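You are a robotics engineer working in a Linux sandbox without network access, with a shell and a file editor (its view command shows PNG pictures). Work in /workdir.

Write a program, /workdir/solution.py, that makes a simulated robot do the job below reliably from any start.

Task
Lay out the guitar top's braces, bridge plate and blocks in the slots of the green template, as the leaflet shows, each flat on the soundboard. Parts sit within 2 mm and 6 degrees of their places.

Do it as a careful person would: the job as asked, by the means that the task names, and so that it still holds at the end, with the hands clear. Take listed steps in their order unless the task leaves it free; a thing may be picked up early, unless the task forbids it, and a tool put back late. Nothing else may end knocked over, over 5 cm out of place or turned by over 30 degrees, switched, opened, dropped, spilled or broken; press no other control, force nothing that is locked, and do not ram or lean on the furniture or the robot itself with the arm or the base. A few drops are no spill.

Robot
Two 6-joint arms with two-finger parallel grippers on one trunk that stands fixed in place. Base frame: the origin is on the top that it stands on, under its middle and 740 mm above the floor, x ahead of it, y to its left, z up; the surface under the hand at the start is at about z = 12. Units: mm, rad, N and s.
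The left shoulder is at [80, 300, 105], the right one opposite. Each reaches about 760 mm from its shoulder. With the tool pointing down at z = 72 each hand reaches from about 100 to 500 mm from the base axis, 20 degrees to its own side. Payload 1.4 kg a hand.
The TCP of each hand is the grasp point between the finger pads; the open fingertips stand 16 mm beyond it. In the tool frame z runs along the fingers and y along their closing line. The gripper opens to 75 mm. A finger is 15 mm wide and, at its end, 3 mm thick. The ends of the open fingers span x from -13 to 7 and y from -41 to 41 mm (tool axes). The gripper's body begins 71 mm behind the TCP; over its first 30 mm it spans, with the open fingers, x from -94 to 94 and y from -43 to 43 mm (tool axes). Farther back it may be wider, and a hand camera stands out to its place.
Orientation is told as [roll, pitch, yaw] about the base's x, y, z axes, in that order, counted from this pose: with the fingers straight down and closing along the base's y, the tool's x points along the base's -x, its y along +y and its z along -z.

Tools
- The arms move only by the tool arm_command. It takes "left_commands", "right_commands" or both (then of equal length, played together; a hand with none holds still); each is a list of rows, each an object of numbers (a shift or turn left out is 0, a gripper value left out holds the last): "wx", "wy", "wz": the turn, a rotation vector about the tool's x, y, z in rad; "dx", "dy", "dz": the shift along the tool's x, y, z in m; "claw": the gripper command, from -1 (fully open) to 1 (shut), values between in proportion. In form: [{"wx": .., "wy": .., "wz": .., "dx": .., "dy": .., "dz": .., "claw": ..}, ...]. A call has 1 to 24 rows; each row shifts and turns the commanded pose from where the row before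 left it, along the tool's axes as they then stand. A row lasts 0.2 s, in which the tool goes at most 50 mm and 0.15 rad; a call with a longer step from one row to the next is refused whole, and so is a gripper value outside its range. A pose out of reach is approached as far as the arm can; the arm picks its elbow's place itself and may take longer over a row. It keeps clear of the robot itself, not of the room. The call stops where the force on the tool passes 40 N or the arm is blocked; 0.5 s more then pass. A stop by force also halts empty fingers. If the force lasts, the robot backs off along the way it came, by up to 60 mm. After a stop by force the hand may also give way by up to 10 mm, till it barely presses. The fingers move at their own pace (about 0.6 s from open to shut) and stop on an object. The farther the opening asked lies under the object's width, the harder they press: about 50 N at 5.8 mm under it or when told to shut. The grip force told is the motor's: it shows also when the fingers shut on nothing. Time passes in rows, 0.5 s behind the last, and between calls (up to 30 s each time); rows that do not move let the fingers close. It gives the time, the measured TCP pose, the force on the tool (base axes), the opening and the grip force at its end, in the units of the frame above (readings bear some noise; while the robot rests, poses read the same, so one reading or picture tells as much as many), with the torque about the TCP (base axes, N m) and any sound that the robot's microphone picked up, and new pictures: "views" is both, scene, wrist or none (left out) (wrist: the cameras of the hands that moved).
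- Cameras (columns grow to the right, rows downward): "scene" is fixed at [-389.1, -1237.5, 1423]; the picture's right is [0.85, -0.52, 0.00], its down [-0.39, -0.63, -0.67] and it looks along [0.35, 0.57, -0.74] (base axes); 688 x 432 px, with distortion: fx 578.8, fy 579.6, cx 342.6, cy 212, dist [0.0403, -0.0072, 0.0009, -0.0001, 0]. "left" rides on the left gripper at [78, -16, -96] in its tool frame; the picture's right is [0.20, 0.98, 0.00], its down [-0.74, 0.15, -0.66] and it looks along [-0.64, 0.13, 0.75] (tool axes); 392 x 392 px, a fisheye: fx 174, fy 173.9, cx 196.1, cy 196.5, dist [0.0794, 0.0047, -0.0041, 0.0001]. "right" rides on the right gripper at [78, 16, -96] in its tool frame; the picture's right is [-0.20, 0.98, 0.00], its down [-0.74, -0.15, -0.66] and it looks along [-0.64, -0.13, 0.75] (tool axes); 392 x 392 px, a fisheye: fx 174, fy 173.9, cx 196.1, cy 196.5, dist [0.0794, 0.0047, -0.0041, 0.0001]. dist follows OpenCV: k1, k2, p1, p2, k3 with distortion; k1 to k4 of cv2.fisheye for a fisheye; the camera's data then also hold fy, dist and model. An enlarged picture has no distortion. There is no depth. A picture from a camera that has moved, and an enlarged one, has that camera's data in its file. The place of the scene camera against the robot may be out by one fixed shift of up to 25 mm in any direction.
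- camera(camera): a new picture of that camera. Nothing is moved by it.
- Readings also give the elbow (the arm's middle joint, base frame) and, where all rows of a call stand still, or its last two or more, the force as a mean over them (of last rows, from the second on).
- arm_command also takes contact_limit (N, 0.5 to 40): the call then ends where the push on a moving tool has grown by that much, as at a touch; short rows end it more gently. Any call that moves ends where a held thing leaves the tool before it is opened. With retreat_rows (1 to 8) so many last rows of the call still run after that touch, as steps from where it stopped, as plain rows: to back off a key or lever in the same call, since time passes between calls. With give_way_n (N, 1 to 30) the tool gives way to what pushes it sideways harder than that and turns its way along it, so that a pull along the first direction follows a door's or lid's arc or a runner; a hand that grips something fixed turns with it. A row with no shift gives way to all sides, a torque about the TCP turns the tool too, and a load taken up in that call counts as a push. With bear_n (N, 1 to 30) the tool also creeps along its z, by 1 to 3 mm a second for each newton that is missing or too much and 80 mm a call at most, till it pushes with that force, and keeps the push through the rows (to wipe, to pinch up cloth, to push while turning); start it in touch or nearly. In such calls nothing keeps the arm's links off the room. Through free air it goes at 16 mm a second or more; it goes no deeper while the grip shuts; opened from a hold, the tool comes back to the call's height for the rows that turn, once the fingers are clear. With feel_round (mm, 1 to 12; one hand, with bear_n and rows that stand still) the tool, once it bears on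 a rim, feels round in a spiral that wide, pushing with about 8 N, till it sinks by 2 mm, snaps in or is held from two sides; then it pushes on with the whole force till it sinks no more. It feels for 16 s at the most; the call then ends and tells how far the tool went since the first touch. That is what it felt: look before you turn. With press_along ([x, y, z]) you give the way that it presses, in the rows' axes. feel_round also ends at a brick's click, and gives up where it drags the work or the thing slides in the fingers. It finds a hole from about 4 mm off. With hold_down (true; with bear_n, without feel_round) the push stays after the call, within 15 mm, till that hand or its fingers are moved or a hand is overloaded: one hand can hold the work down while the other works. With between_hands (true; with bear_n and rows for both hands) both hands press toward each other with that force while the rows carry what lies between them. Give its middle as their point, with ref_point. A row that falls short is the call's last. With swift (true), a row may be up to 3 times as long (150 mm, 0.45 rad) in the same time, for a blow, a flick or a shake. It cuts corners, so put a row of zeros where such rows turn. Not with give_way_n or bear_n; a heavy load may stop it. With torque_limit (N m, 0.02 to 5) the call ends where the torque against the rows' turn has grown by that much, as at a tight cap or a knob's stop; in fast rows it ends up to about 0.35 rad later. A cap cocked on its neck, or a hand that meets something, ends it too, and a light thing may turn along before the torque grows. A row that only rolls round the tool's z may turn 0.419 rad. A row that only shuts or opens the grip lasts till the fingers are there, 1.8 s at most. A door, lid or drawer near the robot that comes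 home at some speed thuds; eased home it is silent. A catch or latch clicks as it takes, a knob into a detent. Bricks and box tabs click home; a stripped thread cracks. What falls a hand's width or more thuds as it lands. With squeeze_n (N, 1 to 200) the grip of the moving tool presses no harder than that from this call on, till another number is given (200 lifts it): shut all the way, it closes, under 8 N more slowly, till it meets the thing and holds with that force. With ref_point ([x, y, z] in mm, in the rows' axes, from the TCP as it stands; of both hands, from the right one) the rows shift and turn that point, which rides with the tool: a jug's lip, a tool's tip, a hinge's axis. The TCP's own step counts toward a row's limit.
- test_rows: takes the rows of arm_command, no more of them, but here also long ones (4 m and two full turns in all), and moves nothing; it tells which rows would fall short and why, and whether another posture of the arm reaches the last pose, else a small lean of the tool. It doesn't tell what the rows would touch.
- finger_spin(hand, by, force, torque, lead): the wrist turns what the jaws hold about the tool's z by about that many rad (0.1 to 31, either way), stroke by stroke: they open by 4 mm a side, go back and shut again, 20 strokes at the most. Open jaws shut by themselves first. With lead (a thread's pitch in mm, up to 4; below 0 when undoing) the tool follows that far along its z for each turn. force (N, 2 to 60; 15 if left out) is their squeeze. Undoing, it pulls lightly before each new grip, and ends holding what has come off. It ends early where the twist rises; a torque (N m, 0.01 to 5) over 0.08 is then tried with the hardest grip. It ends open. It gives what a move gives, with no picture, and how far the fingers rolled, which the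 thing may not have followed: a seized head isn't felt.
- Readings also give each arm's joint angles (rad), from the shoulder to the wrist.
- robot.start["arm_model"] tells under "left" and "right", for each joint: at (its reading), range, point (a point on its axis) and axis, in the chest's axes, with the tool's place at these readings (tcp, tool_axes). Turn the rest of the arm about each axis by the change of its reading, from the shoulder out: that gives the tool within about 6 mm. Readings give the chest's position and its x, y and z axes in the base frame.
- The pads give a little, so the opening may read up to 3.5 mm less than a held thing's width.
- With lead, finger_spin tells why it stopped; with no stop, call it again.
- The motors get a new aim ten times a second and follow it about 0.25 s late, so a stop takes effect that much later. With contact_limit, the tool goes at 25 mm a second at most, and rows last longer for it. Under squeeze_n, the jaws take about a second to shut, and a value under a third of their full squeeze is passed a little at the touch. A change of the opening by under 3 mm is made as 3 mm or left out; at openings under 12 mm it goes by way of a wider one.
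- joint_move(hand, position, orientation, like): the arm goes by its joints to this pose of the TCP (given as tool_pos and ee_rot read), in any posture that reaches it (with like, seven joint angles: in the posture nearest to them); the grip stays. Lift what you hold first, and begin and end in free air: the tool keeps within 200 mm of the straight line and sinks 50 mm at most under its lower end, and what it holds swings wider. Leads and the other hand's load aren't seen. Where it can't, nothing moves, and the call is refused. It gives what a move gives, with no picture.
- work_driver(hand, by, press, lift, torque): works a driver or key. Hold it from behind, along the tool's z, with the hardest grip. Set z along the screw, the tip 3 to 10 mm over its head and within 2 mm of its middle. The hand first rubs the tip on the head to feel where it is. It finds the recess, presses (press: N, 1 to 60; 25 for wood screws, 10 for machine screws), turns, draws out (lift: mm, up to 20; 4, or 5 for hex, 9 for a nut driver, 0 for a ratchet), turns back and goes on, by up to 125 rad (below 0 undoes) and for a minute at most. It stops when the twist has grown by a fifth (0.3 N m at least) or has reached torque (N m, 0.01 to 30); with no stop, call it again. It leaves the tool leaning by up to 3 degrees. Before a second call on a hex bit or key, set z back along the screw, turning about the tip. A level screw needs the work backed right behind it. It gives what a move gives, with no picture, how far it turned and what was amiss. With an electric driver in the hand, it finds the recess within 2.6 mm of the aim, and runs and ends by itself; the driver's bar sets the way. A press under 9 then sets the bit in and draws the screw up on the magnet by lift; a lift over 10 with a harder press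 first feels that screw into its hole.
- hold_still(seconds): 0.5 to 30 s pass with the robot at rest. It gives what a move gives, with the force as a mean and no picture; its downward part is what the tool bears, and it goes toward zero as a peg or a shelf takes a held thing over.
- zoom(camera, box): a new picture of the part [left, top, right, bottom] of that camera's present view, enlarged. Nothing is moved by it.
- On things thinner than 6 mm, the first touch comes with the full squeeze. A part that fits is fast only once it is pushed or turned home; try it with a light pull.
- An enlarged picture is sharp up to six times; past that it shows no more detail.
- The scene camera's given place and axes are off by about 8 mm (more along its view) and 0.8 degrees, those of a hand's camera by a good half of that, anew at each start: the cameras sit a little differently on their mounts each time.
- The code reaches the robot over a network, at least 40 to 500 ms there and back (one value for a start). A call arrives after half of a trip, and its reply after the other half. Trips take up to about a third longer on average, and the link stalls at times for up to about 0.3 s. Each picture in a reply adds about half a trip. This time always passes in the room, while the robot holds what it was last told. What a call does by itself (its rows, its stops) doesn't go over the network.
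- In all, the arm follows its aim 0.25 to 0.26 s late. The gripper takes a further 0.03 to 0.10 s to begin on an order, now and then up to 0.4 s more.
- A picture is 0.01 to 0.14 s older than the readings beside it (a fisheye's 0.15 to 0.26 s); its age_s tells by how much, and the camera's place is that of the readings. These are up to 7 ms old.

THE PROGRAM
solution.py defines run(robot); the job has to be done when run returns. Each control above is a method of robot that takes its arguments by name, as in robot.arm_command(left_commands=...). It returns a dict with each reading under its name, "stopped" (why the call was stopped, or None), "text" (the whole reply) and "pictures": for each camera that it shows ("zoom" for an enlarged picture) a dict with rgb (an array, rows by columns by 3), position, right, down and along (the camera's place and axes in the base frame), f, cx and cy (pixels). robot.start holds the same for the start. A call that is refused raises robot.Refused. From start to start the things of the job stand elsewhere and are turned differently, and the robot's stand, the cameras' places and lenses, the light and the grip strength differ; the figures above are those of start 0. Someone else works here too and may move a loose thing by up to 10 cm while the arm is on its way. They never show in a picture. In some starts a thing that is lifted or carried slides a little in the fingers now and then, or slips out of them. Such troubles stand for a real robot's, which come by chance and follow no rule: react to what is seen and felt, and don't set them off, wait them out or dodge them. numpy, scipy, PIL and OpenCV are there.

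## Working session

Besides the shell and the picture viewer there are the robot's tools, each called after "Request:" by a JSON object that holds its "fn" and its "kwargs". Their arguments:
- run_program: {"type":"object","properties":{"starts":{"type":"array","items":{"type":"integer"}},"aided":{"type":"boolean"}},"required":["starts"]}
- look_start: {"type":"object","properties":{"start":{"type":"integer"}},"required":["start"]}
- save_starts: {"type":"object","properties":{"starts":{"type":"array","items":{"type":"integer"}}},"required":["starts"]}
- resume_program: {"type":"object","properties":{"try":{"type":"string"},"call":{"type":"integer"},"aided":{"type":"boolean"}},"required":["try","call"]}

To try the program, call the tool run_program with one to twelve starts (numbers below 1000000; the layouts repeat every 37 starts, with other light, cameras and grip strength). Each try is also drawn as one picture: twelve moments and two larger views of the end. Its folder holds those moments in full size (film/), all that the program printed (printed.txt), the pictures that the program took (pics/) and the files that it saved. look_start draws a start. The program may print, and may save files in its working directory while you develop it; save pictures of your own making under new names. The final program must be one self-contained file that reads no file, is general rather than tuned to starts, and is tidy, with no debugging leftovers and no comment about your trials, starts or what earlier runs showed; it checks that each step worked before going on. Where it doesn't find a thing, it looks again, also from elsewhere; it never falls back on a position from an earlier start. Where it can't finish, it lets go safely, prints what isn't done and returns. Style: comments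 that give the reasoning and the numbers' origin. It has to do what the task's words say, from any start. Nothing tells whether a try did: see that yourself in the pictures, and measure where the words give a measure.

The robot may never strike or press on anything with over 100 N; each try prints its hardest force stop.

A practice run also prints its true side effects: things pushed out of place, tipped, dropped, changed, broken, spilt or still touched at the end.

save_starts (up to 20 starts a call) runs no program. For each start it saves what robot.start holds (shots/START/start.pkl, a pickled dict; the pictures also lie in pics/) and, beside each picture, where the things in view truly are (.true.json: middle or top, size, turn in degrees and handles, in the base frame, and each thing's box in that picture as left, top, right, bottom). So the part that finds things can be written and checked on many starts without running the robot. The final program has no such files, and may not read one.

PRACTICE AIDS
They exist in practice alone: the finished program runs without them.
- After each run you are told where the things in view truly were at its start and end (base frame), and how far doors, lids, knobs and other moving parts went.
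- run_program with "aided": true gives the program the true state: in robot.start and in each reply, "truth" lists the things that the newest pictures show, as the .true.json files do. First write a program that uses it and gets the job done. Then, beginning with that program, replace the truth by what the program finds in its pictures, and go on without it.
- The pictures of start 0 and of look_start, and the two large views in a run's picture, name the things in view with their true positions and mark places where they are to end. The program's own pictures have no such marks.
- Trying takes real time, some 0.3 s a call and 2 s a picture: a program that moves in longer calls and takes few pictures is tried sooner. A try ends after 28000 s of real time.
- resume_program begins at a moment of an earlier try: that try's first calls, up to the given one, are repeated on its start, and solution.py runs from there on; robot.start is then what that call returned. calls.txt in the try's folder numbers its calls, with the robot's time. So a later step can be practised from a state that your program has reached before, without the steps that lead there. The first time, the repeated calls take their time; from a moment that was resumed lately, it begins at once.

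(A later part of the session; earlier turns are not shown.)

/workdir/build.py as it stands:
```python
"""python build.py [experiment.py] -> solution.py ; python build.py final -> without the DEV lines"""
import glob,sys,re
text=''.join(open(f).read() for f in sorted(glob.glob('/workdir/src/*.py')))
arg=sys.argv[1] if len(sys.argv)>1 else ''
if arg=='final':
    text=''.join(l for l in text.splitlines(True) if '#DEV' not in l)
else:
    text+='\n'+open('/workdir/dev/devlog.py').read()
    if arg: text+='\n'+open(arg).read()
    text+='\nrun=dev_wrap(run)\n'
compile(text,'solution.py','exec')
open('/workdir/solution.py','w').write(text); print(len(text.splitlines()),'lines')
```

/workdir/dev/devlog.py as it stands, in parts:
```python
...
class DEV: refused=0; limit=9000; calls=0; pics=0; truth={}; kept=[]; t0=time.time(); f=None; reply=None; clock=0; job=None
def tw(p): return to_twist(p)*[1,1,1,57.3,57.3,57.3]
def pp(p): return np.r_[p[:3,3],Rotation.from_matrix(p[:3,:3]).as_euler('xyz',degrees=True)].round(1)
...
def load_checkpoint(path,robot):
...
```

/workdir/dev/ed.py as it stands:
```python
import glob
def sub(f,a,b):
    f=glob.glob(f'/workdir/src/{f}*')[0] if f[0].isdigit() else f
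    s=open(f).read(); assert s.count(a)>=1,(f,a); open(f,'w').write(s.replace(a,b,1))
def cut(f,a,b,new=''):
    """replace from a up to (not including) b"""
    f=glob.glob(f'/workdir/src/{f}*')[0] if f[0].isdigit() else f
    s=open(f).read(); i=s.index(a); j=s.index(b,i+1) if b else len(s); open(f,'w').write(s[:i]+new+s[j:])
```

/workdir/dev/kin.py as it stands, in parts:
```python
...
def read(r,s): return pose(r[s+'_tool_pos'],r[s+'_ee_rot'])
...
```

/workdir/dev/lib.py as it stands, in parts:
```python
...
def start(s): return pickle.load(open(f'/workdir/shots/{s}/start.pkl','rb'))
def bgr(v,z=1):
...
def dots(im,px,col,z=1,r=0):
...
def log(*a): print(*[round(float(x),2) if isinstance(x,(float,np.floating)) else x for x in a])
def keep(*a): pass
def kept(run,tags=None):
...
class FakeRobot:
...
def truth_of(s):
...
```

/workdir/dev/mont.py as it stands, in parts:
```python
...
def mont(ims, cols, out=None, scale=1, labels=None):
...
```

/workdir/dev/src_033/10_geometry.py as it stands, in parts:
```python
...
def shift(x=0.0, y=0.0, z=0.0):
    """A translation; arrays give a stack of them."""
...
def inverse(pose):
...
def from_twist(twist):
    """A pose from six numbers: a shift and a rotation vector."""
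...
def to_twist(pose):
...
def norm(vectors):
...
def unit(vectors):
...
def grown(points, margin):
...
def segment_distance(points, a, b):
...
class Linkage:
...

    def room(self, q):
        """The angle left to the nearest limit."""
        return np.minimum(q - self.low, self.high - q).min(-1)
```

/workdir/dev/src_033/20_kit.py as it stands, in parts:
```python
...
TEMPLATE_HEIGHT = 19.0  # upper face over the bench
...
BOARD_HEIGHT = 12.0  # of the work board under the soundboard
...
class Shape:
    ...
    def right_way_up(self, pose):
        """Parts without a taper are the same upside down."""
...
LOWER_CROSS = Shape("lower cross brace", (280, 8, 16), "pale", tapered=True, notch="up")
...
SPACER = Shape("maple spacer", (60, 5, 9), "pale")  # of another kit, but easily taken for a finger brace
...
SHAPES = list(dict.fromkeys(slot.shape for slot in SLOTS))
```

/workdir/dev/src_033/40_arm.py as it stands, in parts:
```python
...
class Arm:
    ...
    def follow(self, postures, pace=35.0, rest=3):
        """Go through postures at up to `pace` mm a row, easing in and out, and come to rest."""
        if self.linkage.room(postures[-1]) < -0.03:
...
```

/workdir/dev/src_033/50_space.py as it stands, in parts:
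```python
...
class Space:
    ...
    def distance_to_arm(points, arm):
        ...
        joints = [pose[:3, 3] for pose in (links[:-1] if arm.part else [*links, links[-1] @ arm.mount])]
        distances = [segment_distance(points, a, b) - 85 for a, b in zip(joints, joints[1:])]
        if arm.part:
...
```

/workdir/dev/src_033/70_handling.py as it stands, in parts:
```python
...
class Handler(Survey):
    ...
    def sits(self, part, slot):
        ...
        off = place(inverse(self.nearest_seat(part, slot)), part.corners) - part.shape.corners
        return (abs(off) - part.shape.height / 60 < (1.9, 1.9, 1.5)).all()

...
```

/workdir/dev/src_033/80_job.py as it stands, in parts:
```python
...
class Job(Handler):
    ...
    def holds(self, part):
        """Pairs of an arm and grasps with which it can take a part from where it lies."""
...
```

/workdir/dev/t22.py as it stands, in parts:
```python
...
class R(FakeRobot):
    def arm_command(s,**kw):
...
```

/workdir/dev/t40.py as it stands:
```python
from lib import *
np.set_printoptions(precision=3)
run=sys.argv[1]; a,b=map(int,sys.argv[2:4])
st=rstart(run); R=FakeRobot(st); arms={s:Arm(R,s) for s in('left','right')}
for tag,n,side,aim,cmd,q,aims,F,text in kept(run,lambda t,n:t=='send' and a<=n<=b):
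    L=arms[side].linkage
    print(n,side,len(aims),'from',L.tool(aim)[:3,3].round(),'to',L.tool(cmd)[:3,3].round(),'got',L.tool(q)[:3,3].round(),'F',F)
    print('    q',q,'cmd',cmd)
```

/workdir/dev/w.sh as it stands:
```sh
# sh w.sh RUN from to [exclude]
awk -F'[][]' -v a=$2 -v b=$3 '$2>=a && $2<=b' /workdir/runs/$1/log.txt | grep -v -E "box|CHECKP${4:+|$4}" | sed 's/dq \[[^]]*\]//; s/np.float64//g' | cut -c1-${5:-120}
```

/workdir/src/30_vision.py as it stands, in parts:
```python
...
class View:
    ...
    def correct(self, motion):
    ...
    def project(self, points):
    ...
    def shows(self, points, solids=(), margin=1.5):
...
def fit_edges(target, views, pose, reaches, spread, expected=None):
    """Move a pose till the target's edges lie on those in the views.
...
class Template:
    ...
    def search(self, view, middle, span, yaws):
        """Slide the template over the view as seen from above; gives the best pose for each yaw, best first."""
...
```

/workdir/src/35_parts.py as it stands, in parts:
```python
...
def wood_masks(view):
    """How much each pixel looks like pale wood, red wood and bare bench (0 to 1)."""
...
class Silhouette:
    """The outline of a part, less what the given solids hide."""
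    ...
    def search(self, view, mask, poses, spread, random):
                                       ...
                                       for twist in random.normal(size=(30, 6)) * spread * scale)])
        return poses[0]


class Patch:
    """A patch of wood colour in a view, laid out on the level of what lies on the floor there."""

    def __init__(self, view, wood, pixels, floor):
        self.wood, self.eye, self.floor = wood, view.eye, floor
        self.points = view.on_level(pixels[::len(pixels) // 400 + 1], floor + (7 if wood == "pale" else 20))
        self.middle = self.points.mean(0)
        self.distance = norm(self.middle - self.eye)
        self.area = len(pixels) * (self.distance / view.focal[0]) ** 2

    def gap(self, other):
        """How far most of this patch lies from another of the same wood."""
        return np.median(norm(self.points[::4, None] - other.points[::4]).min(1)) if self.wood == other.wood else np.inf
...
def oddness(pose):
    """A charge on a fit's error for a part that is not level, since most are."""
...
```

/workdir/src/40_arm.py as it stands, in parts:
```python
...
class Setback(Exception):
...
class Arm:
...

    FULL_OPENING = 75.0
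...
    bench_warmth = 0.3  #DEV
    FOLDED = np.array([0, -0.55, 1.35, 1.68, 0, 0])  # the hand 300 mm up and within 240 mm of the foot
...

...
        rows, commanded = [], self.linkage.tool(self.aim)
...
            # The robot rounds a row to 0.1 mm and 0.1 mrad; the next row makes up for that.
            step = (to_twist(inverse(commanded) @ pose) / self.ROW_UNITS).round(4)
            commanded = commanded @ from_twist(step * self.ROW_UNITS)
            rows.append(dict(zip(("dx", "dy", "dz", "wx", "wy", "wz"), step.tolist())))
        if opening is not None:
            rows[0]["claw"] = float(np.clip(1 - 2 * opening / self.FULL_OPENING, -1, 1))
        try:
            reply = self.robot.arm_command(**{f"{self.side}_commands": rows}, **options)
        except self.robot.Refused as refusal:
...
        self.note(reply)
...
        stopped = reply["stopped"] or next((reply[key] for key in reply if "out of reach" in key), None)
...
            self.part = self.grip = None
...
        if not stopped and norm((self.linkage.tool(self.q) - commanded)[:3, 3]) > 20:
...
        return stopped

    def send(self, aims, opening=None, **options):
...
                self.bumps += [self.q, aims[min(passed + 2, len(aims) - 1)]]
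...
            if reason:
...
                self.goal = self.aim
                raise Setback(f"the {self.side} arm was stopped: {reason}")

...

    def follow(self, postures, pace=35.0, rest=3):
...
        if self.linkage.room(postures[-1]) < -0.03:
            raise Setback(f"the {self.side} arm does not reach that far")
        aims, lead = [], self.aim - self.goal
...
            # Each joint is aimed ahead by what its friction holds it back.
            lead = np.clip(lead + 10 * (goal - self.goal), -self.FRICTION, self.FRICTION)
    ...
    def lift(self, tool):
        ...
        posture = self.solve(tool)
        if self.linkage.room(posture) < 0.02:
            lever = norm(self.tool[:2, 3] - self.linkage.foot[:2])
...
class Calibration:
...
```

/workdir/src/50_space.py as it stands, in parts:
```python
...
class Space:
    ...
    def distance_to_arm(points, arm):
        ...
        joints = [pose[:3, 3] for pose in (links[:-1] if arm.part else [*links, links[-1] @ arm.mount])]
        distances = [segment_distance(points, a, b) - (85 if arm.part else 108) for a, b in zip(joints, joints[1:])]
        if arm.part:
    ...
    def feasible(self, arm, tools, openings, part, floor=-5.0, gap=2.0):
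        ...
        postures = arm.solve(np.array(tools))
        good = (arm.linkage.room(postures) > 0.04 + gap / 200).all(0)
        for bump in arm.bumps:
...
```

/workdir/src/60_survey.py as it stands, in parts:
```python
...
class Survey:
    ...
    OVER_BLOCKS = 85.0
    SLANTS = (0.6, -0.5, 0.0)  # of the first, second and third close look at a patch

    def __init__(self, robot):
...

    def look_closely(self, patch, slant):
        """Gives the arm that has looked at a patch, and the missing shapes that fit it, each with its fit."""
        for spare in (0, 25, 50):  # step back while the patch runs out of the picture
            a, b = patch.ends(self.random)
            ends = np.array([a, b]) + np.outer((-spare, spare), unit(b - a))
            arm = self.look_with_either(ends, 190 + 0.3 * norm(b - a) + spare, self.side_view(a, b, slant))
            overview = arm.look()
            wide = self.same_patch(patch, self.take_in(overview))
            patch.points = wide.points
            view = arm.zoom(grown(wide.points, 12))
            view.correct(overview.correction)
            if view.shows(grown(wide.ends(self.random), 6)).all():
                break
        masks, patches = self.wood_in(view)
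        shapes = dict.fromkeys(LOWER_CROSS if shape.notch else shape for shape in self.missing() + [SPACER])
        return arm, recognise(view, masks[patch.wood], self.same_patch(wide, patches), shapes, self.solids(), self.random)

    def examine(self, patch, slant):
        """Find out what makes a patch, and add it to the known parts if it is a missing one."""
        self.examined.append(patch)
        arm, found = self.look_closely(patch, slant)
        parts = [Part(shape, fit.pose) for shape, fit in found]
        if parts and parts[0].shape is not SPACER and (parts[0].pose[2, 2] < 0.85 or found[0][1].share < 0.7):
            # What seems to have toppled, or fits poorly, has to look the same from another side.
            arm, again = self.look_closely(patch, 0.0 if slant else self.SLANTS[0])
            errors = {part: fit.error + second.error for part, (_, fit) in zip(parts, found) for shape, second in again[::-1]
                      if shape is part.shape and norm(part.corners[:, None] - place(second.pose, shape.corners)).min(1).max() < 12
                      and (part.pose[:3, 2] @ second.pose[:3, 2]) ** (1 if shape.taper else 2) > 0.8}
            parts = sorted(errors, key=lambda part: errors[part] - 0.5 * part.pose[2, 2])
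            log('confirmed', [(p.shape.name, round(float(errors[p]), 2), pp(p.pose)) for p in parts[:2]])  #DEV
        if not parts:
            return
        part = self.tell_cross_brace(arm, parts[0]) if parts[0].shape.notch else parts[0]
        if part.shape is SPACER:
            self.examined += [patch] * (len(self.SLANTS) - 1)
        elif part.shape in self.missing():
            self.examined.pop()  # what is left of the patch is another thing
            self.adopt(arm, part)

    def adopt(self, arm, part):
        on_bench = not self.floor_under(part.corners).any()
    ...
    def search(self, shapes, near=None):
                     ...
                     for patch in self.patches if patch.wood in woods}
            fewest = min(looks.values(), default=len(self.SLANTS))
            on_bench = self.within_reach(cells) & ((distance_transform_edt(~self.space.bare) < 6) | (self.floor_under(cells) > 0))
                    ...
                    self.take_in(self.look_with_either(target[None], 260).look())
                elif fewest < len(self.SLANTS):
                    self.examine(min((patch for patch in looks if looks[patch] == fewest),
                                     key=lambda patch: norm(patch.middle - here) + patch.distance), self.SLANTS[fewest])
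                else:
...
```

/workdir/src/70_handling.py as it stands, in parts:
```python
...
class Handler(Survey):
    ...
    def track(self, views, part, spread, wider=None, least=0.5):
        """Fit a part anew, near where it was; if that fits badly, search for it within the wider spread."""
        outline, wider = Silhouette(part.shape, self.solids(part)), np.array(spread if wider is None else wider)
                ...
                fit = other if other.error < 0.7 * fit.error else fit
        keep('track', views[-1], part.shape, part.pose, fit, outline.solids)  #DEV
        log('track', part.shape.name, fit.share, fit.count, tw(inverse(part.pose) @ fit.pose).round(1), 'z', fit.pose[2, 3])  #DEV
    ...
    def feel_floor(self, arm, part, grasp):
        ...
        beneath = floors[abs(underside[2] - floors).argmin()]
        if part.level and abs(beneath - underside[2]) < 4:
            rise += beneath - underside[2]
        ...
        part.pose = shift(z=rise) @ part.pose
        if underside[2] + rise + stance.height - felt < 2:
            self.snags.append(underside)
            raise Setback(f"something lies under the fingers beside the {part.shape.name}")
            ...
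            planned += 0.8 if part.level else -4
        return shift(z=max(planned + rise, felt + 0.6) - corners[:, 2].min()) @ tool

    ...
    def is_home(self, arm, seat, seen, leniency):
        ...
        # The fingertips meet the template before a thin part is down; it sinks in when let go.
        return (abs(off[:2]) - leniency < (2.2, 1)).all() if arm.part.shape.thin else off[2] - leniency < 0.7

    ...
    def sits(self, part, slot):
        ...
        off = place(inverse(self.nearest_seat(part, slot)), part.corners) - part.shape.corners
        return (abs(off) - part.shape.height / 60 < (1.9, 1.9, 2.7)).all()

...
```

```bash
cd /workdir && PYTHONPATH=dev python - <<'E'
from ed import *
cut('40','    def send(self, aims','    def follow(self','''    def play(self, aims, opening=None, **options):
        """Play one row for each of up to 24 aims. If the arm does not get there, gives the reason."""
        rows, commanded = [], self.linkage.tool(self.aim)
        for pose in self.linkage.tool(aims):
            # The robot rounds a row to 0.1 mm and 0.1 mrad; the next row makes up for that.
            step = (to_twist(inverse(commanded) @ pose) / self.ROW_UNITS).round(4)
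            commanded = commanded @ from_twist(step * self.ROW_UNITS)
            rows.append(dict(zip(("dx", "dy", "dz", "wx", "wy", "wz"), step.tolist())))
        if opening is not None:
            rows[0]["claw"] = float(np.clip(1 - 2 * opening / self.FULL_OPENING, -1, 1))
        try:
            reply = self.robot.arm_command(**{f"{self.side}_commands": rows}, **options)
        except self.robot.Refused as refusal:
            return str(refusal)
        self.note(reply)
        keep('send', self.side, self.aim, self.linkage.solve(commanded), self.q, aims, self.force, reply['text'])  #DEV
        stopped = reply["stopped"] or next((reply[key] for key in reply if "out of reach" in key), None)
        self.aim = self.q if stopped else self.linkage.solve(commanded)  # a stop makes the robot aim where it is
        if self.part is not None and (self.opening < self.stance.width - 4 or "left the tool" in str(stopped)):
            self.part = self.grip = None
            return self.DROPPED
        if not stopped and norm((self.linkage.tool(self.q) - commanded)[:3, 3]) > 20:
            return "the hand is far from its aim"
        return stopped

    def send(self, aims, opening=None, **options):
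        """Play rows for all aims. If the arm meets something, note where, and back off along the way it came."""
        aims = np.array([self.aim, *aims])
        for first in range(1, len(aims), 24):
            reason = self.play(aims[first:first + 24], opening, **options)
            if reason and reason != self.DROPPED:
                passed = norm((aims[:first + 24] - self.q) * self.LEVERS).argmin()
                self.bumps += [self.q, aims[min(passed + 2, len(aims) - 1)]]
                self.play(self.paced([self.aim, *aims[passed::-1][:4]], 35)[:24])
            if reason:
                log('stop', reason)  #DEV
                self.goal = self.aim
                raise Setback(f"the {self.side} arm was stopped: {reason}")

    def paced(self, corners, pace):
        """A posture for each row of a way through corners, at up to `pace` mm a row, easing in and out."""
        dense = np.vstack([corners[:1], *(np.linspace(a, b, 21)[1:] for a, b in zip(corners, corners[1:]))])
        poses = self.linkage.tool(dense)
        steps = to_twist(inverse(poses[:-1]) @ poses[1:])
        effort = np.r_[0, np.cumsum(np.maximum(norm(steps[:, :3]) / pace, norm(steps[:, 3:]) / (0.025 + pace / 400)))]
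        count = int(np.ceil(effort[-1])) + 2
        speeds = np.minimum(np.minimum(np.arange(1, count + 1), np.arange(count, 0, -1)), 3)
        marks = np.cumsum(speeds) / speeds.sum() * effort[-1]
        return np.transpose([np.interp(marks, effort, angles) for angles in dense.T])

''')
cut('40','        """Go through postures at up to `pace`','            # Each joint is aimed ahead','''        """Go through postures and come to rest."""
        if self.linkage.room(postures[-1]) < -0.03:
            raise Setback(f"the {self.side} arm does not reach that far")
        aims, lead = [], self.aim - self.goal
        for goal in self.paced([self.goal, *postures], pace):
''')
sub('40','''    FULL_OPENING = 75.0
''','''    FULL_OPENING = 75.0
    DROPPED = "the part has left the hand"
''')
sub('50','segment_distance(points, a, b) - 85 for','segment_distance(points, a, b) - (85 if arm.part else 108) for')
sub('70','< (1.9, 1.9, 1.5)).all()','< (1.9, 1.9, 2.7)).all()')
E
sed -n '/def follow/,/def settle/p' src/40_arm.py; python build.py; cd dev; python t40.py 033_start29 243 256 | cut -c1-330; python - <<'E'
from lib import *
j=Job(FakeRobot(start(0)))
for a in j.arms: print(a.linkage.low,a.linkage.high)
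E
```

```text
    def follow(self, postures, pace=35.0, rest=3):
        """Go through postures and come to rest."""
        if self.linkage.room(postures[-1]) < -0.03:
            raise Setback(f"the {self.side} arm does not reach that far")
        aims, lead = [], self.aim - self.goal
        for goal in self.paced([self.goal, *postures], pace):
            # Each joint is aimed ahead by what its friction holds it back.
            lead = np.clip(lead + 10 * (goal - self.goal), -self.FRICTION, self.FRICTION)
            self.goal = goal
            aims.append(np.clip(goal + lead, self.linkage.low, self.linkage.high))
        self.send([*aims, *[aims[-1]] * rest])

    def settle(self):
2447 lines
243 right 6 from [ 417. -609.   71.] to [ 411. -603.   75.] got [ 418. -609.   74.] F [-0.94  0.31 -2.4 ]
    q [-0.776  0.915  0.455  1.659 -0.001 -0.762] cmd [-0.778  0.917  0.45   1.7   -0.004 -0.769]
244 right 12 from [ 411. -603.   75.] to [ 413. -604.   73.] got [ 418. -610.   74.] F [-4.1  3.7 -3. ]
    q [-0.778  0.918  0.452  1.659  0.002 -0.764] cmd [-0.779  0.92   0.451  1.692  0.005 -0.761]
246 right 9 from [ 418. -610.   74.] to [ 414. -606.   35.] got [ 400. -594.   34.] F [ 7.   -6.01  0.68]
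    q [-0.785  0.881  0.684  1.559  0.009 -0.761] cmd [-0.786  0.892  0.658  1.508  0.019 -0.775]
248 right 4 from [ 414. -606.   35.] to [ 412. -609.   27.] got [ 398. -594.   31.] F [ 1.1 -0.9  1.7]
    q [-0.786  0.875  0.707  1.543  0.006 -0.764] cmd [-0.786  0.898  0.676  1.487 -0.001 -0.777]
249 right 4 from [ 398. -594.   31.] to [ 398. -594.   31.] got [ 398. -594.   31.] F [ 1.12 -1.05  2.07]
    q [-0.786  0.876  0.707  1.543  0.006 -0.764] cmd [-0.786  0.875  0.707  1.543  0.006 -0.764]
250 right 3 from [ 398. -594.   31.] to [ 398. -594.   31.] got [ 399. -594.   31.] F [ 0.37 -0.65  2.07]
    q [-0.784  0.875  0.707  1.542  0.006 -0.764] cmd [-0.786  0.875  0.707  1.543  0.006 -0.764]
251 right 8 from [ 398. -594.   31.] to [ 399. -593.   66.] got [ 407. -600.   64.] F [-6.83  6.68 -2.69]
    q [-0.781  0.903  0.519  1.668  0.006 -0.766] cmd [-0.783  0.904  0.517  1.712  0.007 -0.759]
252 right 17 from [ 399. -593.   66.] to [ 340. -608.  163.] got [ 340. -608.  159.] F [ 3.06 -4.03  1.83]
    q [-0.972  0.357  1.069  1.566  0.097 -1.928] cmd [-0.976  0.36   1.049  1.582  0.112 -1.926]
254 right 21 from [ 340. -608.  163.] to [ 361. -677.  134.] got [ 361. -679.  134.] F [-2.07  5.2  -1.52]
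    q [-1.065  0.8    0.498  1.54   0.441 -0.234] cmd [-1.07   0.818  0.47   1.567  0.465 -0.21 ]
[-3.02 -1.54  0.3  -1.3  -1.54 -2.06] [2.58 2.06 2.81 1.78 1.54 2.06]
[-2.58 -1.54  0.3  -1.3  -1.54 -2.06] [3.02 2.06 2.81 1.78 1.54 2.06]
```

```bash
cd /workdir && PYTHONPATH=dev python - <<'E'
from ed import *
import re
sub('40','''    def play(self''','''    def room(self, q):
        """The angle left to the nearest limit, be it of a reading or of the joint itself."""
        return np.minimum(self.linkage.room(q), self.linkage.room(q + self.zero))

    def play(self''')
sub('40','if self.linkage.room(posture) < 0.02','if self.room(posture) < 0.02')
for f in ('src/50_space.py','src/80_job.py'):
    s=open(f).read(); open(f,'w').write(s.replace('arm.linkage.room(','arm.room('))
E
grep -n "linkage.room" src/*.py | cut -c1-140; cat dev/t45.py; sed -n 1,200p dev/lib.py | grep -n "^def \|^class "; grep -h "recognise" runs/033*/printed.txt | head -3
```

```text
src/40_arm.py:64:        return np.minimum(self.linkage.room(q), self.linkage.room(q + self.zero))
src/40_arm.py:118:        if self.linkage.room(postures[-1]) < -0.03:
from lib import *
run=sys.argv[1]; ns=list(map(int,sys.argv[2:])); ims=[]
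for n in ns:
    for _,_,v,pts in kept(run,lambda t,m:t=='take_in' and m==n-1):
        im=bgr(v)
        for i,(w,p) in enumerate(pts): dots(im,v.project(p),[(255,0,0),(0,0,255),(0,255,0),(255,0,255),(0,255,255),(255,255,0)][i%6])
        ims.append(im)
    for _,_,v,pts,wood,found,mask,floor,sol in kept(run,lambda t,m:t=='recognise' and m==n):
        im=bgr(v); dots(im,v.project(pts),(255,0,255))
        if found: show_fit(Silhouette(found[0][0],sol),v,found[0][1],1,1,im)
        ims.append(im)
mont(ims,4,'../view/a.png')
7:def start(s): return pickle.load(open(f'/workdir/shots/{s}/start.pkl','rb'))
8:def bgr(v,z=1):
11:def dots(im,px,col,z=1,r=0):
14:def show_fit(target,v,pose,reach=1,z=2,im=None):
19:def log(*a): print(*[round(float(x),2) if isinstance(x,(float,np.floating)) else x for x in a])
20:def keep(*a): pass
21:def kept(run,tags=None):
36:def show_map(m):
39:class FakeRobot:
42:def rstart(run): return pickle.load(open(glob.glob(f'/workdir/runs/{run}')[0]+'/start.pkl','rb'))
43:def truth_of(s):
```

```bash
cd /workdir && cat dev/s.sh; sed -n 21,60p dev/lib.py; sh dev/s.sh 033 recognise 170 | head -5; grep -n "def true_parts" -A14 dev/*.py | head -30
```

```text
# sh dev/s.sh RUN [pattern] [width]
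for d in /workdir/runs/$1*; do echo $d; grep -E "^\[[0-9]+\] (${2:-=====|plan|OFF|INSPECT|laid|SETB|Trace|STOP|SOUND|end:})" $d/log.txt | sed 's/np.float64//g' | cut -c1-${3:-130}; done
def kept(run,tags=None):
    d=glob.glob(f'/workdir/runs/{run}')[0]; out=[]
    def fat(x):
        if isinstance(x,list): return [fat(y) for y in x]
        if isinstance(x,dict) and 'view' in x:
            v=View.__new__(View); v.__dict__.update(x['view']); v.rgb=cv2.imread(f"{d}/my/{v.number}.png")[...,::-1].astype(np.float32); return v
        if isinstance(x,dict) and 'shape' in x: return [s for s in SHAPES+[SPACER] if s.name==x['shape']][0]
        if isinstance(x,dict) and 'fit' in x: f=Fit(None); f.__dict__.update(x['fit']); return f
        return x
    with open(d+'/kept.pkl','rb') as f:
        while True:
            try: tag,n,a=pickle.load(f)
            except EOFError: break
            if tags is None or (tags(tag,n) if callable(tags) else tag in tags): out.append((tag,n,*fat(a)))
    return out
def show_map(m):
    im=cv2.applyColorMap(np.clip(np.nan_to_num(m,posinf=400)/400*255,0,255).astype(np.uint8),cv2.COLORMAP_JET)[::-1,::-1]
    return cv2.resize(im,None,fx=3.39,fy=3.11,interpolation=cv2.INTER_NEAREST)
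class FakeRobot:
    class Refused(Exception): pass
    def __init__(s,st): s.start=st
def rstart(run): return pickle.load(open(glob.glob(f'/workdir/runs/{run}')[0]+'/start.pkl','rb'))
def truth_of(s):
    T={}
    for f in glob.glob(f'/workdir/shots/{s}/pics/*.true.json'):
        for t in json.load(open(f))['things']:
            if 'centre' in t: T[t['name'],tuple(t['centre'])]=t
    return list(T.values())
/workdir/runs/033_start23
[64] recognise pale [138. -189. 7.] 58 [('long finger brace', 0.77, 0.97, [1.3, -0.2, 0.1]), ('maple spacer', 2.54, 0.64, [-7.9, -0.5, 0.5]), ('maple spacer', 2.25, 0.68,
[67] recognise pale [308. -93. 7.] 277 [('lower cross brace', 1.66, 0.74, [1.6, 0.2, 0.2]), ('lower cross brace', 1.7, 0.74, [0.9, 0.3, -0.4]), ('lower cross brace', 1.72
[71] recognise pale [291. -54. 7.] 140 [('flat brace', 1.16, 0.89, [1.4, 2.7, -0.2]), ('flat brace', 1.18, 0.87, [1.2, 2.4, 0.1]), ('short tone bar', 2.34, 0.58, [3.8, 0.
[76] recognise red [271. 47. 20.] 101 [('neck block', 0.31, 1.0, [1.3, 0.3, 0.4]), ('neck block', 0.7, 1.0, [28.9, 120.6, -89.0]), ('end block', 2.87, 0.43, [-7.7, 0.2, 0
dev/devlog.py:48:def true_parts(truth):
dev/devlog.py-49-    out=[]
dev/devlog.py-50-    for t in truth:
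dev/devlog.py-51-        for s in SHAPES:
dev/devlog.py-52-            if s.name==t['name']:
dev/devlog.py-53-                out.append(Part(s,flat_pose(*t['centre'][:2],max(0,t['centre'][2]-s.height/2),np.radians(t['yaw'])+(np.pi/2 if s.wood=='red' else 0)))); out[-1].truth=t
dev/devlog.py-54-    return out
dev/devlog.py-55-def checkpoint(job,**extra):
dev/devlog.py-56-    class P(pickle.Pickler):
dev/devlog.py-57-        def persistent_id(s,o):
dev/devlog.py-58-            if isinstance(o,Spy): return ('robot',)
dev/devlog.py-59-            if isinstance(o,Shape): return ('shape',o.name)
dev/devlog.py-60-            if isinstance(o,Slot): return ('slot',SLOTS.index(o))
dev/devlog.py-61-            if isinstance(o,type) and globals().get(o.__name__) is o and o.__module__==Spy.__module__: return ('class',o.__name__)
dev/devlog.py-62-    os.makedirs('cp',exist_ok=True)
--
dev/e6.py:1:def true_parts(truth):
dev/e6.py-2-    out=[]
dev/e6.py-3-    for t in truth:
dev/e6.py-4-        sh=[s for s in SHAPES if s.name==t['name']]
dev/e6.py-5-        if sh:
dev/e6.py-6-            s=sh[0]; yaw=np.radians(t['yaw'])+(np.pi/2 if s.wood=='red' else 0)
dev/e6.py-7-            out.append(Part(s,flat_pose(*t['centre'][:2],max(0,t['centre'][2]-s.height/2),yaw)))
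dev/e6.py-8-    return out
dev/e6.py-9-def run(robot):
dev/e6.py-10-    S=Survey(robot); S.begin(); sp=S.space
dev/e6.py-11-    log('cal',S.calibration.values[:4],S.calibration.values[4:].reshape(2,12)*([1000]*6+[1]*3+[1000]*3))
dev/e6.py-12-    keep('map',sp.free_from.copy())
dev/e6.py-13-    robot.camera(camera='scene'); parts=true_parts(DEV.last_truth); log(len(parts))
dev/e6.py-14-    T=S.calibration.template_pose
```

```bash
cd /workdir && python build.py && cd dev && cat > t52.py <<'E'
from lib import *
import lib; lib.log=lambda *a:None
from multiprocessing import Pool
def one(d):
    run=d.split('/')[-1]; s=int(run.split('start')[1]); T=[t for t in truth_of(s%37)]; out=[]
    for _,n,v,pts,wood,found,mask,floor,sol in kept(run,lambda t,m:t=='recognise' and m<260):
        p=Patch.__new__(Patch); p.wood=wood; p.eye=v.eye; p.floor=floor; p.points=pts; p.middle=pts.mean(0); p.distance=norm(p.middle-v.eye)
        shapes=dict.fromkeys(LOWER_CROSS if x.notch else x for x in SHAPES+[SPACER])
        f=recognise(v,mask.astype(np.float32),p,shapes,sol,np.random.default_rng(0))
        if f:
            t=min(T,key=lambda t:norm(np.array(t['centre'][:2])-f[0][1].pose[:2,3]))
            ok=t['name'].replace('upper','lower')==f[0][0].name
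            out.append((ok,s,n,f[0][0].name,t['name'],round(float(f[0][1].share),2),round(float(f[0][1].error),2),round(float(oddness(f[0][0].right_way_up(f[0][1].pose))),2)))
    return out
R=sum(Pool(2).map(one,sorted(glob.glob('/workdir/runs/033_*'))),[])
print('true shares',np.percentile([r[5] for r in R if r[0]],[0,2,5,10,25,50]),sum(r[0] for r in R))
for r in R:
    if not r[0] or r[5]<0.82 or r[7]>0.05: print(*r)
E
time python t52.py
```

```text
2451 lines
true shares [0.69 0.81 0.84 0.88 0.94 0.98] 153
False 23 82 maple spacer pickup cover 0.98 0.5 0.0
False 27 81 maple spacer neck block 0.92 0.88 0.0
True 28 81 long finger brace long finger brace 0.69 1.82 0.0
False 28 110 short tone bar flat brace 0.61 2.3 0.0
False 28 119 maple spacer pickup cover 1.0 0.63 0.0
False 28 124 end block pole piece 0.55 2.54 0.45
True 29 90 flat brace flat brace 1.0 0.19 0.45
True 29 93 flat brace flat brace 1.0 0.17 0.45
False 29 108 maple spacer pickup cover 1.0 0.42 0.0
False 30 85 maple spacer pickup cover 0.96 0.91 0.0
False 31 96 bridge plate maple spacer 0.68 1.99 0.45
False 31 99 end block maple spacer 0.64 1.87 0.45
True 31 119 long finger brace long finger brace 1.0 0.56 0.45
False 31 184 flat brace short finger brace 0.97 0.5 0.0
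False 34 81 maple spacer pole piece 0.88 1.02 0.0
False 34 110 long tone bar upper cross brace 0.86 1.27 0.05
False 34 119 short tone bar upper cross brace 0.74 1.85 0.02
True 35 64 lower cross brace lower cross brace 0.81 1.47 0.0
True 36 96 maple spacer maple spacer 0.76 1.48 0.0
True 36 134 lower cross brace upper cross brace 0.81 1.37 0.0
real	0m41.258s
user	1m10.189s
sys	0m1.691s
```

```bash
cd /workdir && PYTHONPATH=dev python - <<'E'
from ed import *
sub('35','''        return poses[0]

''','''        return poses[0]

    def refit(self, views, pose, spread, wider, random):
        """Fit it near a pose; if that fits badly, search for it within the wider spread."""
        fit = min((fit_edges(self, views, pose, reaches, spread) for reaches in ((1, 0.6), (4, 2.5, 1.5, 1, 0.6))),
                  key=lambda fit: fit.error)  # the wide reach alone may catch the edge of a slot behind the part
        for _ in range(3):
            if fit.share < 0.85:
                starts = np.array([pose @ from_twist(twist) for twist in random.normal(size=(400, 6)) * wider])
                start = self.search(views[-1], wood_masks(views[-1])[self.shape.wood], starts, np.divide(wider, 2), random)
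                other = fit_edges(self, views, start, (3, 1.5, 1, 0.6), wider, pose)
                fit = other if other.error < 0.7 * fit.error else fit
        return fit

''')
cut('70','        """Fit a part anew, near where it was;',"        keep('track'",'''        """Fit a part anew, near where it was."""
        outline = Silhouette(part.shape, self.solids(part))
        fit = outline.refit(views, part.pose, spread, spread if wider is None else wider, self.random)
''')
sub('60','    SLANTS = (0.6, -0.5, 0.0)  # of the first, second and third close look at a patch\n',
'''    # For the first, second and third close look at a patch: its slant, and the share of an outline that
    # has to fit. Nearly all parts reach 0.8 at once, and the other kit's things stay under 0.7.
    CLOSE_LOOKS = ((0.6, 0.8), (-0.5, 0.73), (0.0, 0.62))
''')
cut('60','    def look_closely','    def adopt','''    def look_closely(self, patch, slant):
        """Gives the arm that has looked at a patch, its view, and the missing shapes that fit, each with its fit."""
        for spare in (0, 50, 100):  # step back while the patch runs out of the picture
            a, b = patch.ends(self.random)
            ends = np.array([a, b]) + np.outer((-spare, spare), unit(b - a))
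            arm = self.look_with_either(ends, 190 + 0.3 * norm(ends[1] - ends[0]), self.side_view(a, b, slant))
            overview = arm.look()
            wide = self.same_patch(patch, self.take_in(overview))
            view = arm.zoom(grown(np.vstack([wide.points, ends]) if spare else wide.points, 12))
            view.correct(overview.correction)
            masks, patches = self.wood_in(view)
            close = self.same_patch(wide, patches)
            patch.points = close.points
            if view.shows(grown(close.ends(self.random), 5)).all():
                shapes = dict.fromkeys(LOWER_CROSS if shape.notch else shape for shape in self.missing() + [SPACER])
                return arm, view, recognise(view, masks[patch.wood], close, shapes, self.solids(), self.random)
        raise Setback("the patch runs out of the picture")

    def examine(self, patch, slant, least):
        """Find out what makes a patch, and add it to the known parts if it is a missing one."""
        self.examined.append(patch)
        arm, view, found = self.look_closely(patch, slant)
        if not found or found[0][1].share < least:
            return
        part = Part(found[0][0], found[0][1].pose)
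        if part.shape is not SPACER and part.pose[2, 2] < 0.98:
            # What seems to have toppled has to look so from another side too.
            arm, second, again = self.look_closely(patch, 0.0 if slant else 0.6)
            spread, rivals = (3, 3, 3, 0.02, 0.02, 0.02), {}
            for other, entries in ((second, found), (view, again)):
                for shape, fit in entries[:3]:
                    check = Silhouette(shape, self.solids()).refit([other], fit.pose, spread, spread, self.random)
                    if fit.share + check.share > 2 * least:
                        rivals[Part(shape, fit.pose)] = (fit.error + check.error) / 2 + oddness(fit.pose)
            log('confirmed', [(p.shape.name, round(float(e), 2), pp(p.pose)[2:5]) for p, e in rivals.items()])  #DEV
            if not rivals:
                return
            part = min(rivals, key=rivals.get)
        if part.shape.notch:
            part = self.tell_cross_brace(arm, part)
        if part.shape is SPACER:
            self.examined += [patch] * (len(self.CLOSE_LOOKS) - 1)
        elif part.shape in self.missing():
            self.examined.pop()  # what is left of the patch is another thing
            self.adopt(arm, part)

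''')
sub('60','default=len(self.SLANTS))','default=len(self.CLOSE_LOOKS))')
sub('60','elif fewest < len(self.SLANTS):','elif fewest < len(self.CLOSE_LOOKS):')
sub('60','self.SLANTS[fewest])','*self.CLOSE_LOOKS[fewest])')
E
python build.py; grep -n SLANTS src/*; sh dev/w.sh 033_start31 380 520 "glide|box|settle|sight|arm_command|zoom|camera" 150
```

```text
2465 lines
[382] floor at 1.85 part 1.77 [0.] rise 0.08 planned 3.64 True
[384] shut 32.8 [-1.6 -0.7 0.2 -0.3 -0.4 -0.2]
[386] track bridge plate 0.98 51 [1.4 -0.2 0.2 0.1 0. 0. ] z 45.99
[392] track bridge plate 0.94 49 [0. 0. 0.1 -0.4 0.4 -0.1] z 24.51
[396] rim at 3.75 [2.1 3.1 3.7 0.3 -0.2 0.2]
[398] side [[-3.5 1. -0.5] [-2.3 2.6 15.4]] F [-3. -5. 1.]
[399] end [[0.5 -1.4 -2.3] [2.1 -2. 16.7]] F [-6. -2. 4.]
[400] home [[1. -0.7 2. ] [1. -0.6 2.6]] F [1. 2. 9.]
[401] OFF bridge plate [0.2 -0. 3.6] [-0.8 -1.9 8.5]
[411] track bridge plate 0.75 109 [-2.3 0. 3.7 1.3 1.6 0.1] z 18.57
[411] INSPECT bridge plate 2 [2.3 0.1 5. ]
[417] track bridge plate 0.77 165 [-2.3 0.1 3.4 1.6 1.8 0.1] z 18.29
[417] INSPECT bridge plate 3 [2.3 0.2 4.9]
[417] ===== 1 bridge plate [356. -90.9 18.3 1.6 1.8 -0.7]
[418] plan direct bridge plate 0.0 right [1. 0. 18. 180. 0. 180.]
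[424] track bridge plate 0.96 70 [-0.2 -0.3 -0.3 0.1 0.7 -0.4] z 17.97
[426] track bridge plate 0.96 70 [0.3 -0.5 -0.4 0. 0.2 -0.2] z 17.54
[432] floor at 18.66 part 17.49 [19.] rise 1.16 planned 18.46 True
[434] shut 0.0 [2.6 -1.4 -1.9 0.2 0.5 -0.1]
[434] SETBACK the fingers missed the bridge plate
[443] track bridge plate 0.84 123 [-2.9 0.5 3.3 -0.1 1.1 -0.2] z 18.16
[443] INSPECT bridge plate 2 [2.9 0.6 4.3]
[448] track bridge plate 0.9 187 [-2.8 0.4 2.9 1.2 1.8 -0.4] z 17.82
[448] INSPECT bridge plate 3 [3. 0.8 4.5]
[448] ===== 1 bridge plate [355.4 -90.6 17.8 1.2 1.8 -1.2]
[449] plan direct bridge plate 0.08 right [-11.8 0. 19.3 180. -4. 180. ]
[455] track bridge plate 0.96 70 [-0.5 0.3 0.2 0.1 0.3 -0.2] z 18.0
[457] track bridge plate 0.96 70 [-0.3 -0.3 -0.5 0. 0.1 -0.3] z 17.5
[462] floor at 19.05 part 17.97 [19.] rise 1.08 planned 19.64 True
[468] shut 0.0 [2.3 0.9 -1.4 -0.4 0.2 0.3]
[468] SETBACK the fingers missed the bridge plate
[477] track bridge plate 0.84 119 [-3. 0.3 3. 0.5 2. 0.1] z 17.86
[477] INSPECT bridge plate 2 [3. 0.3 4.8]
[483] track bridge plate 0.85 180 [-3. 0.2 3.1 0.5 1.9 0.1] z 17.96
[483] INSPECT bridge plate 3 [3. 0.3 4.9]
[483] ===== 1 bridge plate [355.3 -90.8 18. 0.5 1.9 -0.8]
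[484] plan direct bridge plate 0.1 right [16.6 0. 18. 180. 0. 180. ]
[490] track bridge plate 1.0 73 [0.1 -0.3 -0.6 -0. 0.4 -0.3] z 17.39
[492] track bridge plate 0.87 62 [-1.3 1.1 -0.4 0. 0.1 0.1] z 17.03
[497] floor at 18.44 part 16.32 [19.] rise 2.11 planned 17.87 True
[501] shut 0.0 [2.2 2.9 -0.2 -0.8 0.3 0.2]
[501] SETBACK the fingers missed the bridge plate
[510] track bridge plate 0.95 138 [-4.2 -0.5 3.6 -0.3 1.2 0.3] z 18.52
[510] INSPECT bridge plate 2 [4.3 0.8 4.9]
[515] track bridge plate 0.84 171 [-4.1 -0.6 2.9 1.4 2.1 -0. ] z 17.82
[515] INSPECT bridge plate 3 [4.1 0.7 4.8]
[515] ===== 1 bridge plate [354.1 -91.5 17.8 1.4 2.1 -0.9]
[516] plan direct bridge plate 0.02 right [3.8 0. 18.2 180. -4. 180. ]
```

```bash
cd /workdir && PYTHONPATH=dev python - <<'E'
from ed import *
sub('70','if part.level and abs(beneath - underside[2]) < 4:','if part.level and abs(beneath - underside[2]) < 4 and beneath < TEMPLATE_HEIGHT:  # there it may hang into a slot')
sub('70','''        if underside[2] + rise + stance.height - felt < 2:
''','''        proud = underside[2] + rise + stance.height - felt
        if proud < 2:
''')
sub('70','''        return shift(z=max(planned + rise, felt + 0.6) - corners[:, 2].min()) @ tool''',
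'''        elif proud < 4.5 and felt > BOARD_HEIGHT:  # too little stands out to keep the fingertips off the template
            return shift(z=felt - corners[:, 2].min()) @ tool
        return shift(z=max(planned + rise, felt + 0.6) - corners[:, 2].min()) @ tool''')
sub('70','''        return (abs(off[:2]) - leniency < (2.2, 1)).all() if arm.part.shape.thin else off[2] - leniency < 0.7''',
'''        return (np.r_[abs(off[:2]), off[2]] - leniency < ((2.2, 1, 7) if arm.part.shape.thin else (5, 3, 0.7))).all()''')
E
python build.py; cd dev; cat > t53.py <<'E'
from sim import *
run,cp,name=sys.argv[1:4]
j=load_checkpoint(f'/workdir/runs/{run}/cp/{cp}.pkl',FakeRobot(None))[0]
for p in j.parts:
    if p.slot is None: print(p.shape.name,pp(p.pose),[round(norm(p.middle-a.linkage.foot)) for a in j.arms])
p=max((p for p in j.parts if name in p.shape.name and p.slot is None),key=lambda p:min(norm(p.middle-a.linkage.foot) for a in j.arms))
arm=j.nearest_first(p.middle)[0]
print('holds',[(a.side,len(g)) for a,g in j.holds(p)],'strokes',len(j.strokes(arm,p)))
ff=j.space.free_from.copy(); j.space.free_from[:]=0; j.space.refresh(j.template_pose); print('all free',[(a.side,len(g)) for a,g in j.holds(p)],len(j.strokes(arm,p)))
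j.space.bare[:]=True; j.space.refresh(j.template_pose); print('all bare',[(a.side,len(g)) for a,g in j.holds(p)],len(j.strokes(arm,p)))
j.space.free_from=ff; j.space.refresh(j.template_pose); print('bare only',[(a.side,len(g)) for a,g in j.holds(p)],len(j.strokes(arm,p)))
print(arm.zero,tw(arm.stand))
E
head -30 ../runs/033_start23/cp/index.txt | tr '\n' ';'; python t53.py 033_start23 $(ls ../runs/033_start23/cp | sort -n | awk -F. '$1>585' | head -1 | cut -d. -f1) "long finger"; python t33.py | grep -v best | cut -c1-150
```

```text
2468 lines
150 386.1 107.6 539.2;188 475.9 166.2 105.1;234 583.2 105.9 275.0;268 661.5 106.0 201.4;313 762.1 106.0 280.3;348 842.3 174.2 105.1;393 948.0 103.7 258.8;435 1051.2 231.9 105.8;469 1131.6 107.5 222.8;473 1139.9 107.4 233.3;512 1228.5 107.5 383.4;546 1302.7 107.2 326.1;591 1404.9 107.1 477.8;600 1422.0 107.0 488.3;609 1439.5 107.0 484.8;618 1456.6 107.0 491.2;627 1473.6 107.0 497.8;636 1490.0 107.0 469.3;645 1507.3 107.0 473.7;680 1584.3 106.9 454.8;719 1674.7 107.0 264.1;763 1774.0 106.9 372.1;793 1849.1 106.9 262.1;841 1954.6 106.9 427.5;892 2073.8 106.9 302.3;928 2163.9 106.9 316.4;1055 2450.1 104.2 271.1;1061 2461.2 104.2 470.4;1067 2471.7 103.8 482.3;1076 2488.1 103.8 477.6;14 short tone bar [ 135. -341.] 86 -67 [('r', 26, 2.1)]
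    strokes 0 0
23 long finger brace [ 617. -694.] 682 -77 []
    strokes 55 (array([ -30.5,    1.6,   15.1, -134.2,    0. ,  -13.3]), 46, np.float64(60.0))
26 long finger brace [  51. -121.] 179 8 [('l', 6, 6.7), ('r', 1, 4.3), ('r', 9, 1.0)]
    strokes 0 0
27 long finger brace [ 508. -817.] 684 8 [('r', 5, 4.0)]
    strokes 236 (array([ -7.8,   9.7,  14.6, 131.3,  -0. , -98.1]), 49, np.float64(60.0))
36 long finger brace [ 351. -894.] 661 -43 [('r', 31, 4.6)]
    strokes 114 (array([ -26.9,    6.9,   16.7, -142.8,    0. ,  -46.9]), 37, np.float64(60.0))
36 bridge plate [ 419. -797.] 613 -36 [('r', 1, 1.6)]
    strokes 20 (array([  51.9,  -21.2,   18. , -151.4,    0. ,  125.9]), 29, np.float64(15.0))Traceback (most recent call last):
  File "/workdir/dev/t53.py", line 3, in <module>
    j=load_checkpoint(f'/workdir/runs/{run}/cp/{cp}.pkl',FakeRobot(None))[0]
      ~~~~~~~~~~~~~~~^^^^^^^^^^^^^^^^^^^^^^^^^^^^^^^^^^^^^^^^^^^^^^^^^^^^
  File "<string>", line 69, in load_checkpoint
FileNotFoundError: [Errno 2] No such file or directory: '/workdir/runs/033_start23/cp/index.pkl'
```

```bash
cd /workdir/dev; python t53.py 033_start23 591 "long finger"; python t53.py 033_start23 645 "long finger" | tail -5; python t53.py 033_start28 424 "long finger" | tail -9;  sh w.sh 033_start23 465 480 "glide|box|settle|sight|arm_command|zoom|camera" 150; sh w.sh 033_start28 420 440 "glide|box|settle|sight|arm_command|zoom|camera" 150
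```

```text
neck block [264.5  46.7   1.3   0.3   0.4 154.2] [327, 404]
transverse bar [116.3  54.1   3.1   0.2  -1.  105.8] [253, 359]
end block [491.2  54.1   2.2  -0.5  -0.3  43.7] [497, 559]
short finger brace [ 473.4  -38.2   -0.     0.2    0.2 -104.8] [534, 489]
short tone bar [ 273.9 -816.3    2.6   -0.    -0.    32.9] [1137, 559]
long tone bar [  84.3 -680.4    2.4   -0.1    0.7   17.9] [981, 381]
long finger brace [ 615.7 -690.3    0.8    0.2    0.2   68.5] [1136, 679]
holds [] strokes 0
all free [] 12
all bare [] 84
bare only [] 0
[ 0.01 -0.   -0.01 -0.01 -0.01 -0.03] [-4.08  0.18  0.21  0.03 -0.85  0.  ]
holds [] strokes 0
all free [] 11
all bare [] 75
bare only [] 0
[ 0.01 -0.   -0.01 -0.01 -0.01 -0.03] [-4.1   0.23  0.33  0.05 -0.84  0.  ]
transverse bar [382.8 157.2   0.7   0.    0.5 -89.3] [353, 560]
end block [311.8 162.9   0.3  -0.4  -0.2  44.4] [288, 528]
neck block [607.9  16.4  -2.8  -0.1   0.1 147.3] [617, 633]
short finger brace [ 79.5 -26.    1.7  -0.1  -0.  -74.8] [327, 275]
holds [('right', 3)] strokes 0
all free [('right', 243)] 92
all bare [('right', 275)] 177
bare only [('right', 3)] 0
[-0.   -0.    0.    0.03 -0.02  0.01] [ 2.22 -1.39 -1.69 -0.11 -0.94 -0.  ]
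[465] laid True [-3.5 1.1 2.2 0.4 0.6 -0.1]
[468] ===== 4 long finger brace [616.2 -689.2 -1.3 0.2 -0.1 -111.1]
[469] SETBACK no way to move the long finger brace
[472] ===== 4 long finger brace [197.8 -36.7 1.3 0. 0. -37.5]
[473] plan direct long finger brace 0.21 right [3. 0. 23.3 180. -15. 180. ]
[477] track long finger brace 0.98 57 [-0.2 -0.9 0.1 0.2 0.2 0.1] z 1.34
[479] track long finger brace 0.98 57 [1.4 0.9 0.3 0. 0.2 -0.2] z 1.61
[423] track upper cross brace 0.95 129 [0.1 -0.5 0.6 -0.3 0. -0. ] z 15.49
[423] INSPECT upper cross brace 2 [0.1 0.6 0.7]
[423] ===== 4 long finger brace [637.8 -538.3 6.2 2.9 -8.7 -148.3]
[424] SETBACK no way to move the long finger brace
[424] ===== 4 long finger brace [440.9 75.6 0.5 -0.1 -0.3 153.1]
[425] plan relay long finger brace inf 3.71 left True 0.02 0.09 7.0 [200. 30. 0. 0. 0. 158.8]
[433] track long finger brace 1.0 58 [2.5 1.1 0.3 -0.4 0.3 0.5] z 0.87
[435] track long finger brace 0.95 55 [0.1 0.3 0.2 0. 0. 0.1] z 1.11
[440] floor at 0.81 part 1.11 [0.] rise -0.29 planned 0.99 True
```

```bash
cd /workdir/dev; cat > t54.py <<'E'
from lib import *
ims=[]
for run,cp,pt in (('033_start23',591,(616,-690,0)),('033_start28',424,(638,-538,0))):
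    j=load_checkpoint(f'/workdir/runs/{run}/cp/{cp}.pkl',FakeRobot(None))[0]; sp=j.space
    i,k=((np.array(pt)-sp.CORNER)[:2]/10).round().astype(int)
    m=sp.free_from[i-20:i+21,k-20:k+21]
    im=cv2.resize(cv2.applyColorMap(np.clip(np.nan_to_num(m,posinf=400)/400*255,0,255).astype(np.uint8),cv2.COLORMAP_JET)[::-1,::-1],(392,392),interpolation=cv2.INTER_NEAREST)
    cv2.circle(im,(196,196),4,(255,255,255),-1); ims.append(im)
    vs=sorted((v for _,n,v,_ in kept(run,lambda t,m:t=='take_in' and m<cp) if v.shows(np.array([pt],float))[0]),key=lambda v:norm(v.eye-pt))[:2]
    for v in vs:
        im=bgr(v); g=ground_mask(v); im[~g]=im[~g]*(1,0.6,0.6); dots(im,v.project(np.array([pt],float)),(0,0,255),1,2); ims.append(im)
mont(ims,3,'../view/a.png')
E
rm -f ../view/a.png; python t54.py
```

```text
(no output)
```

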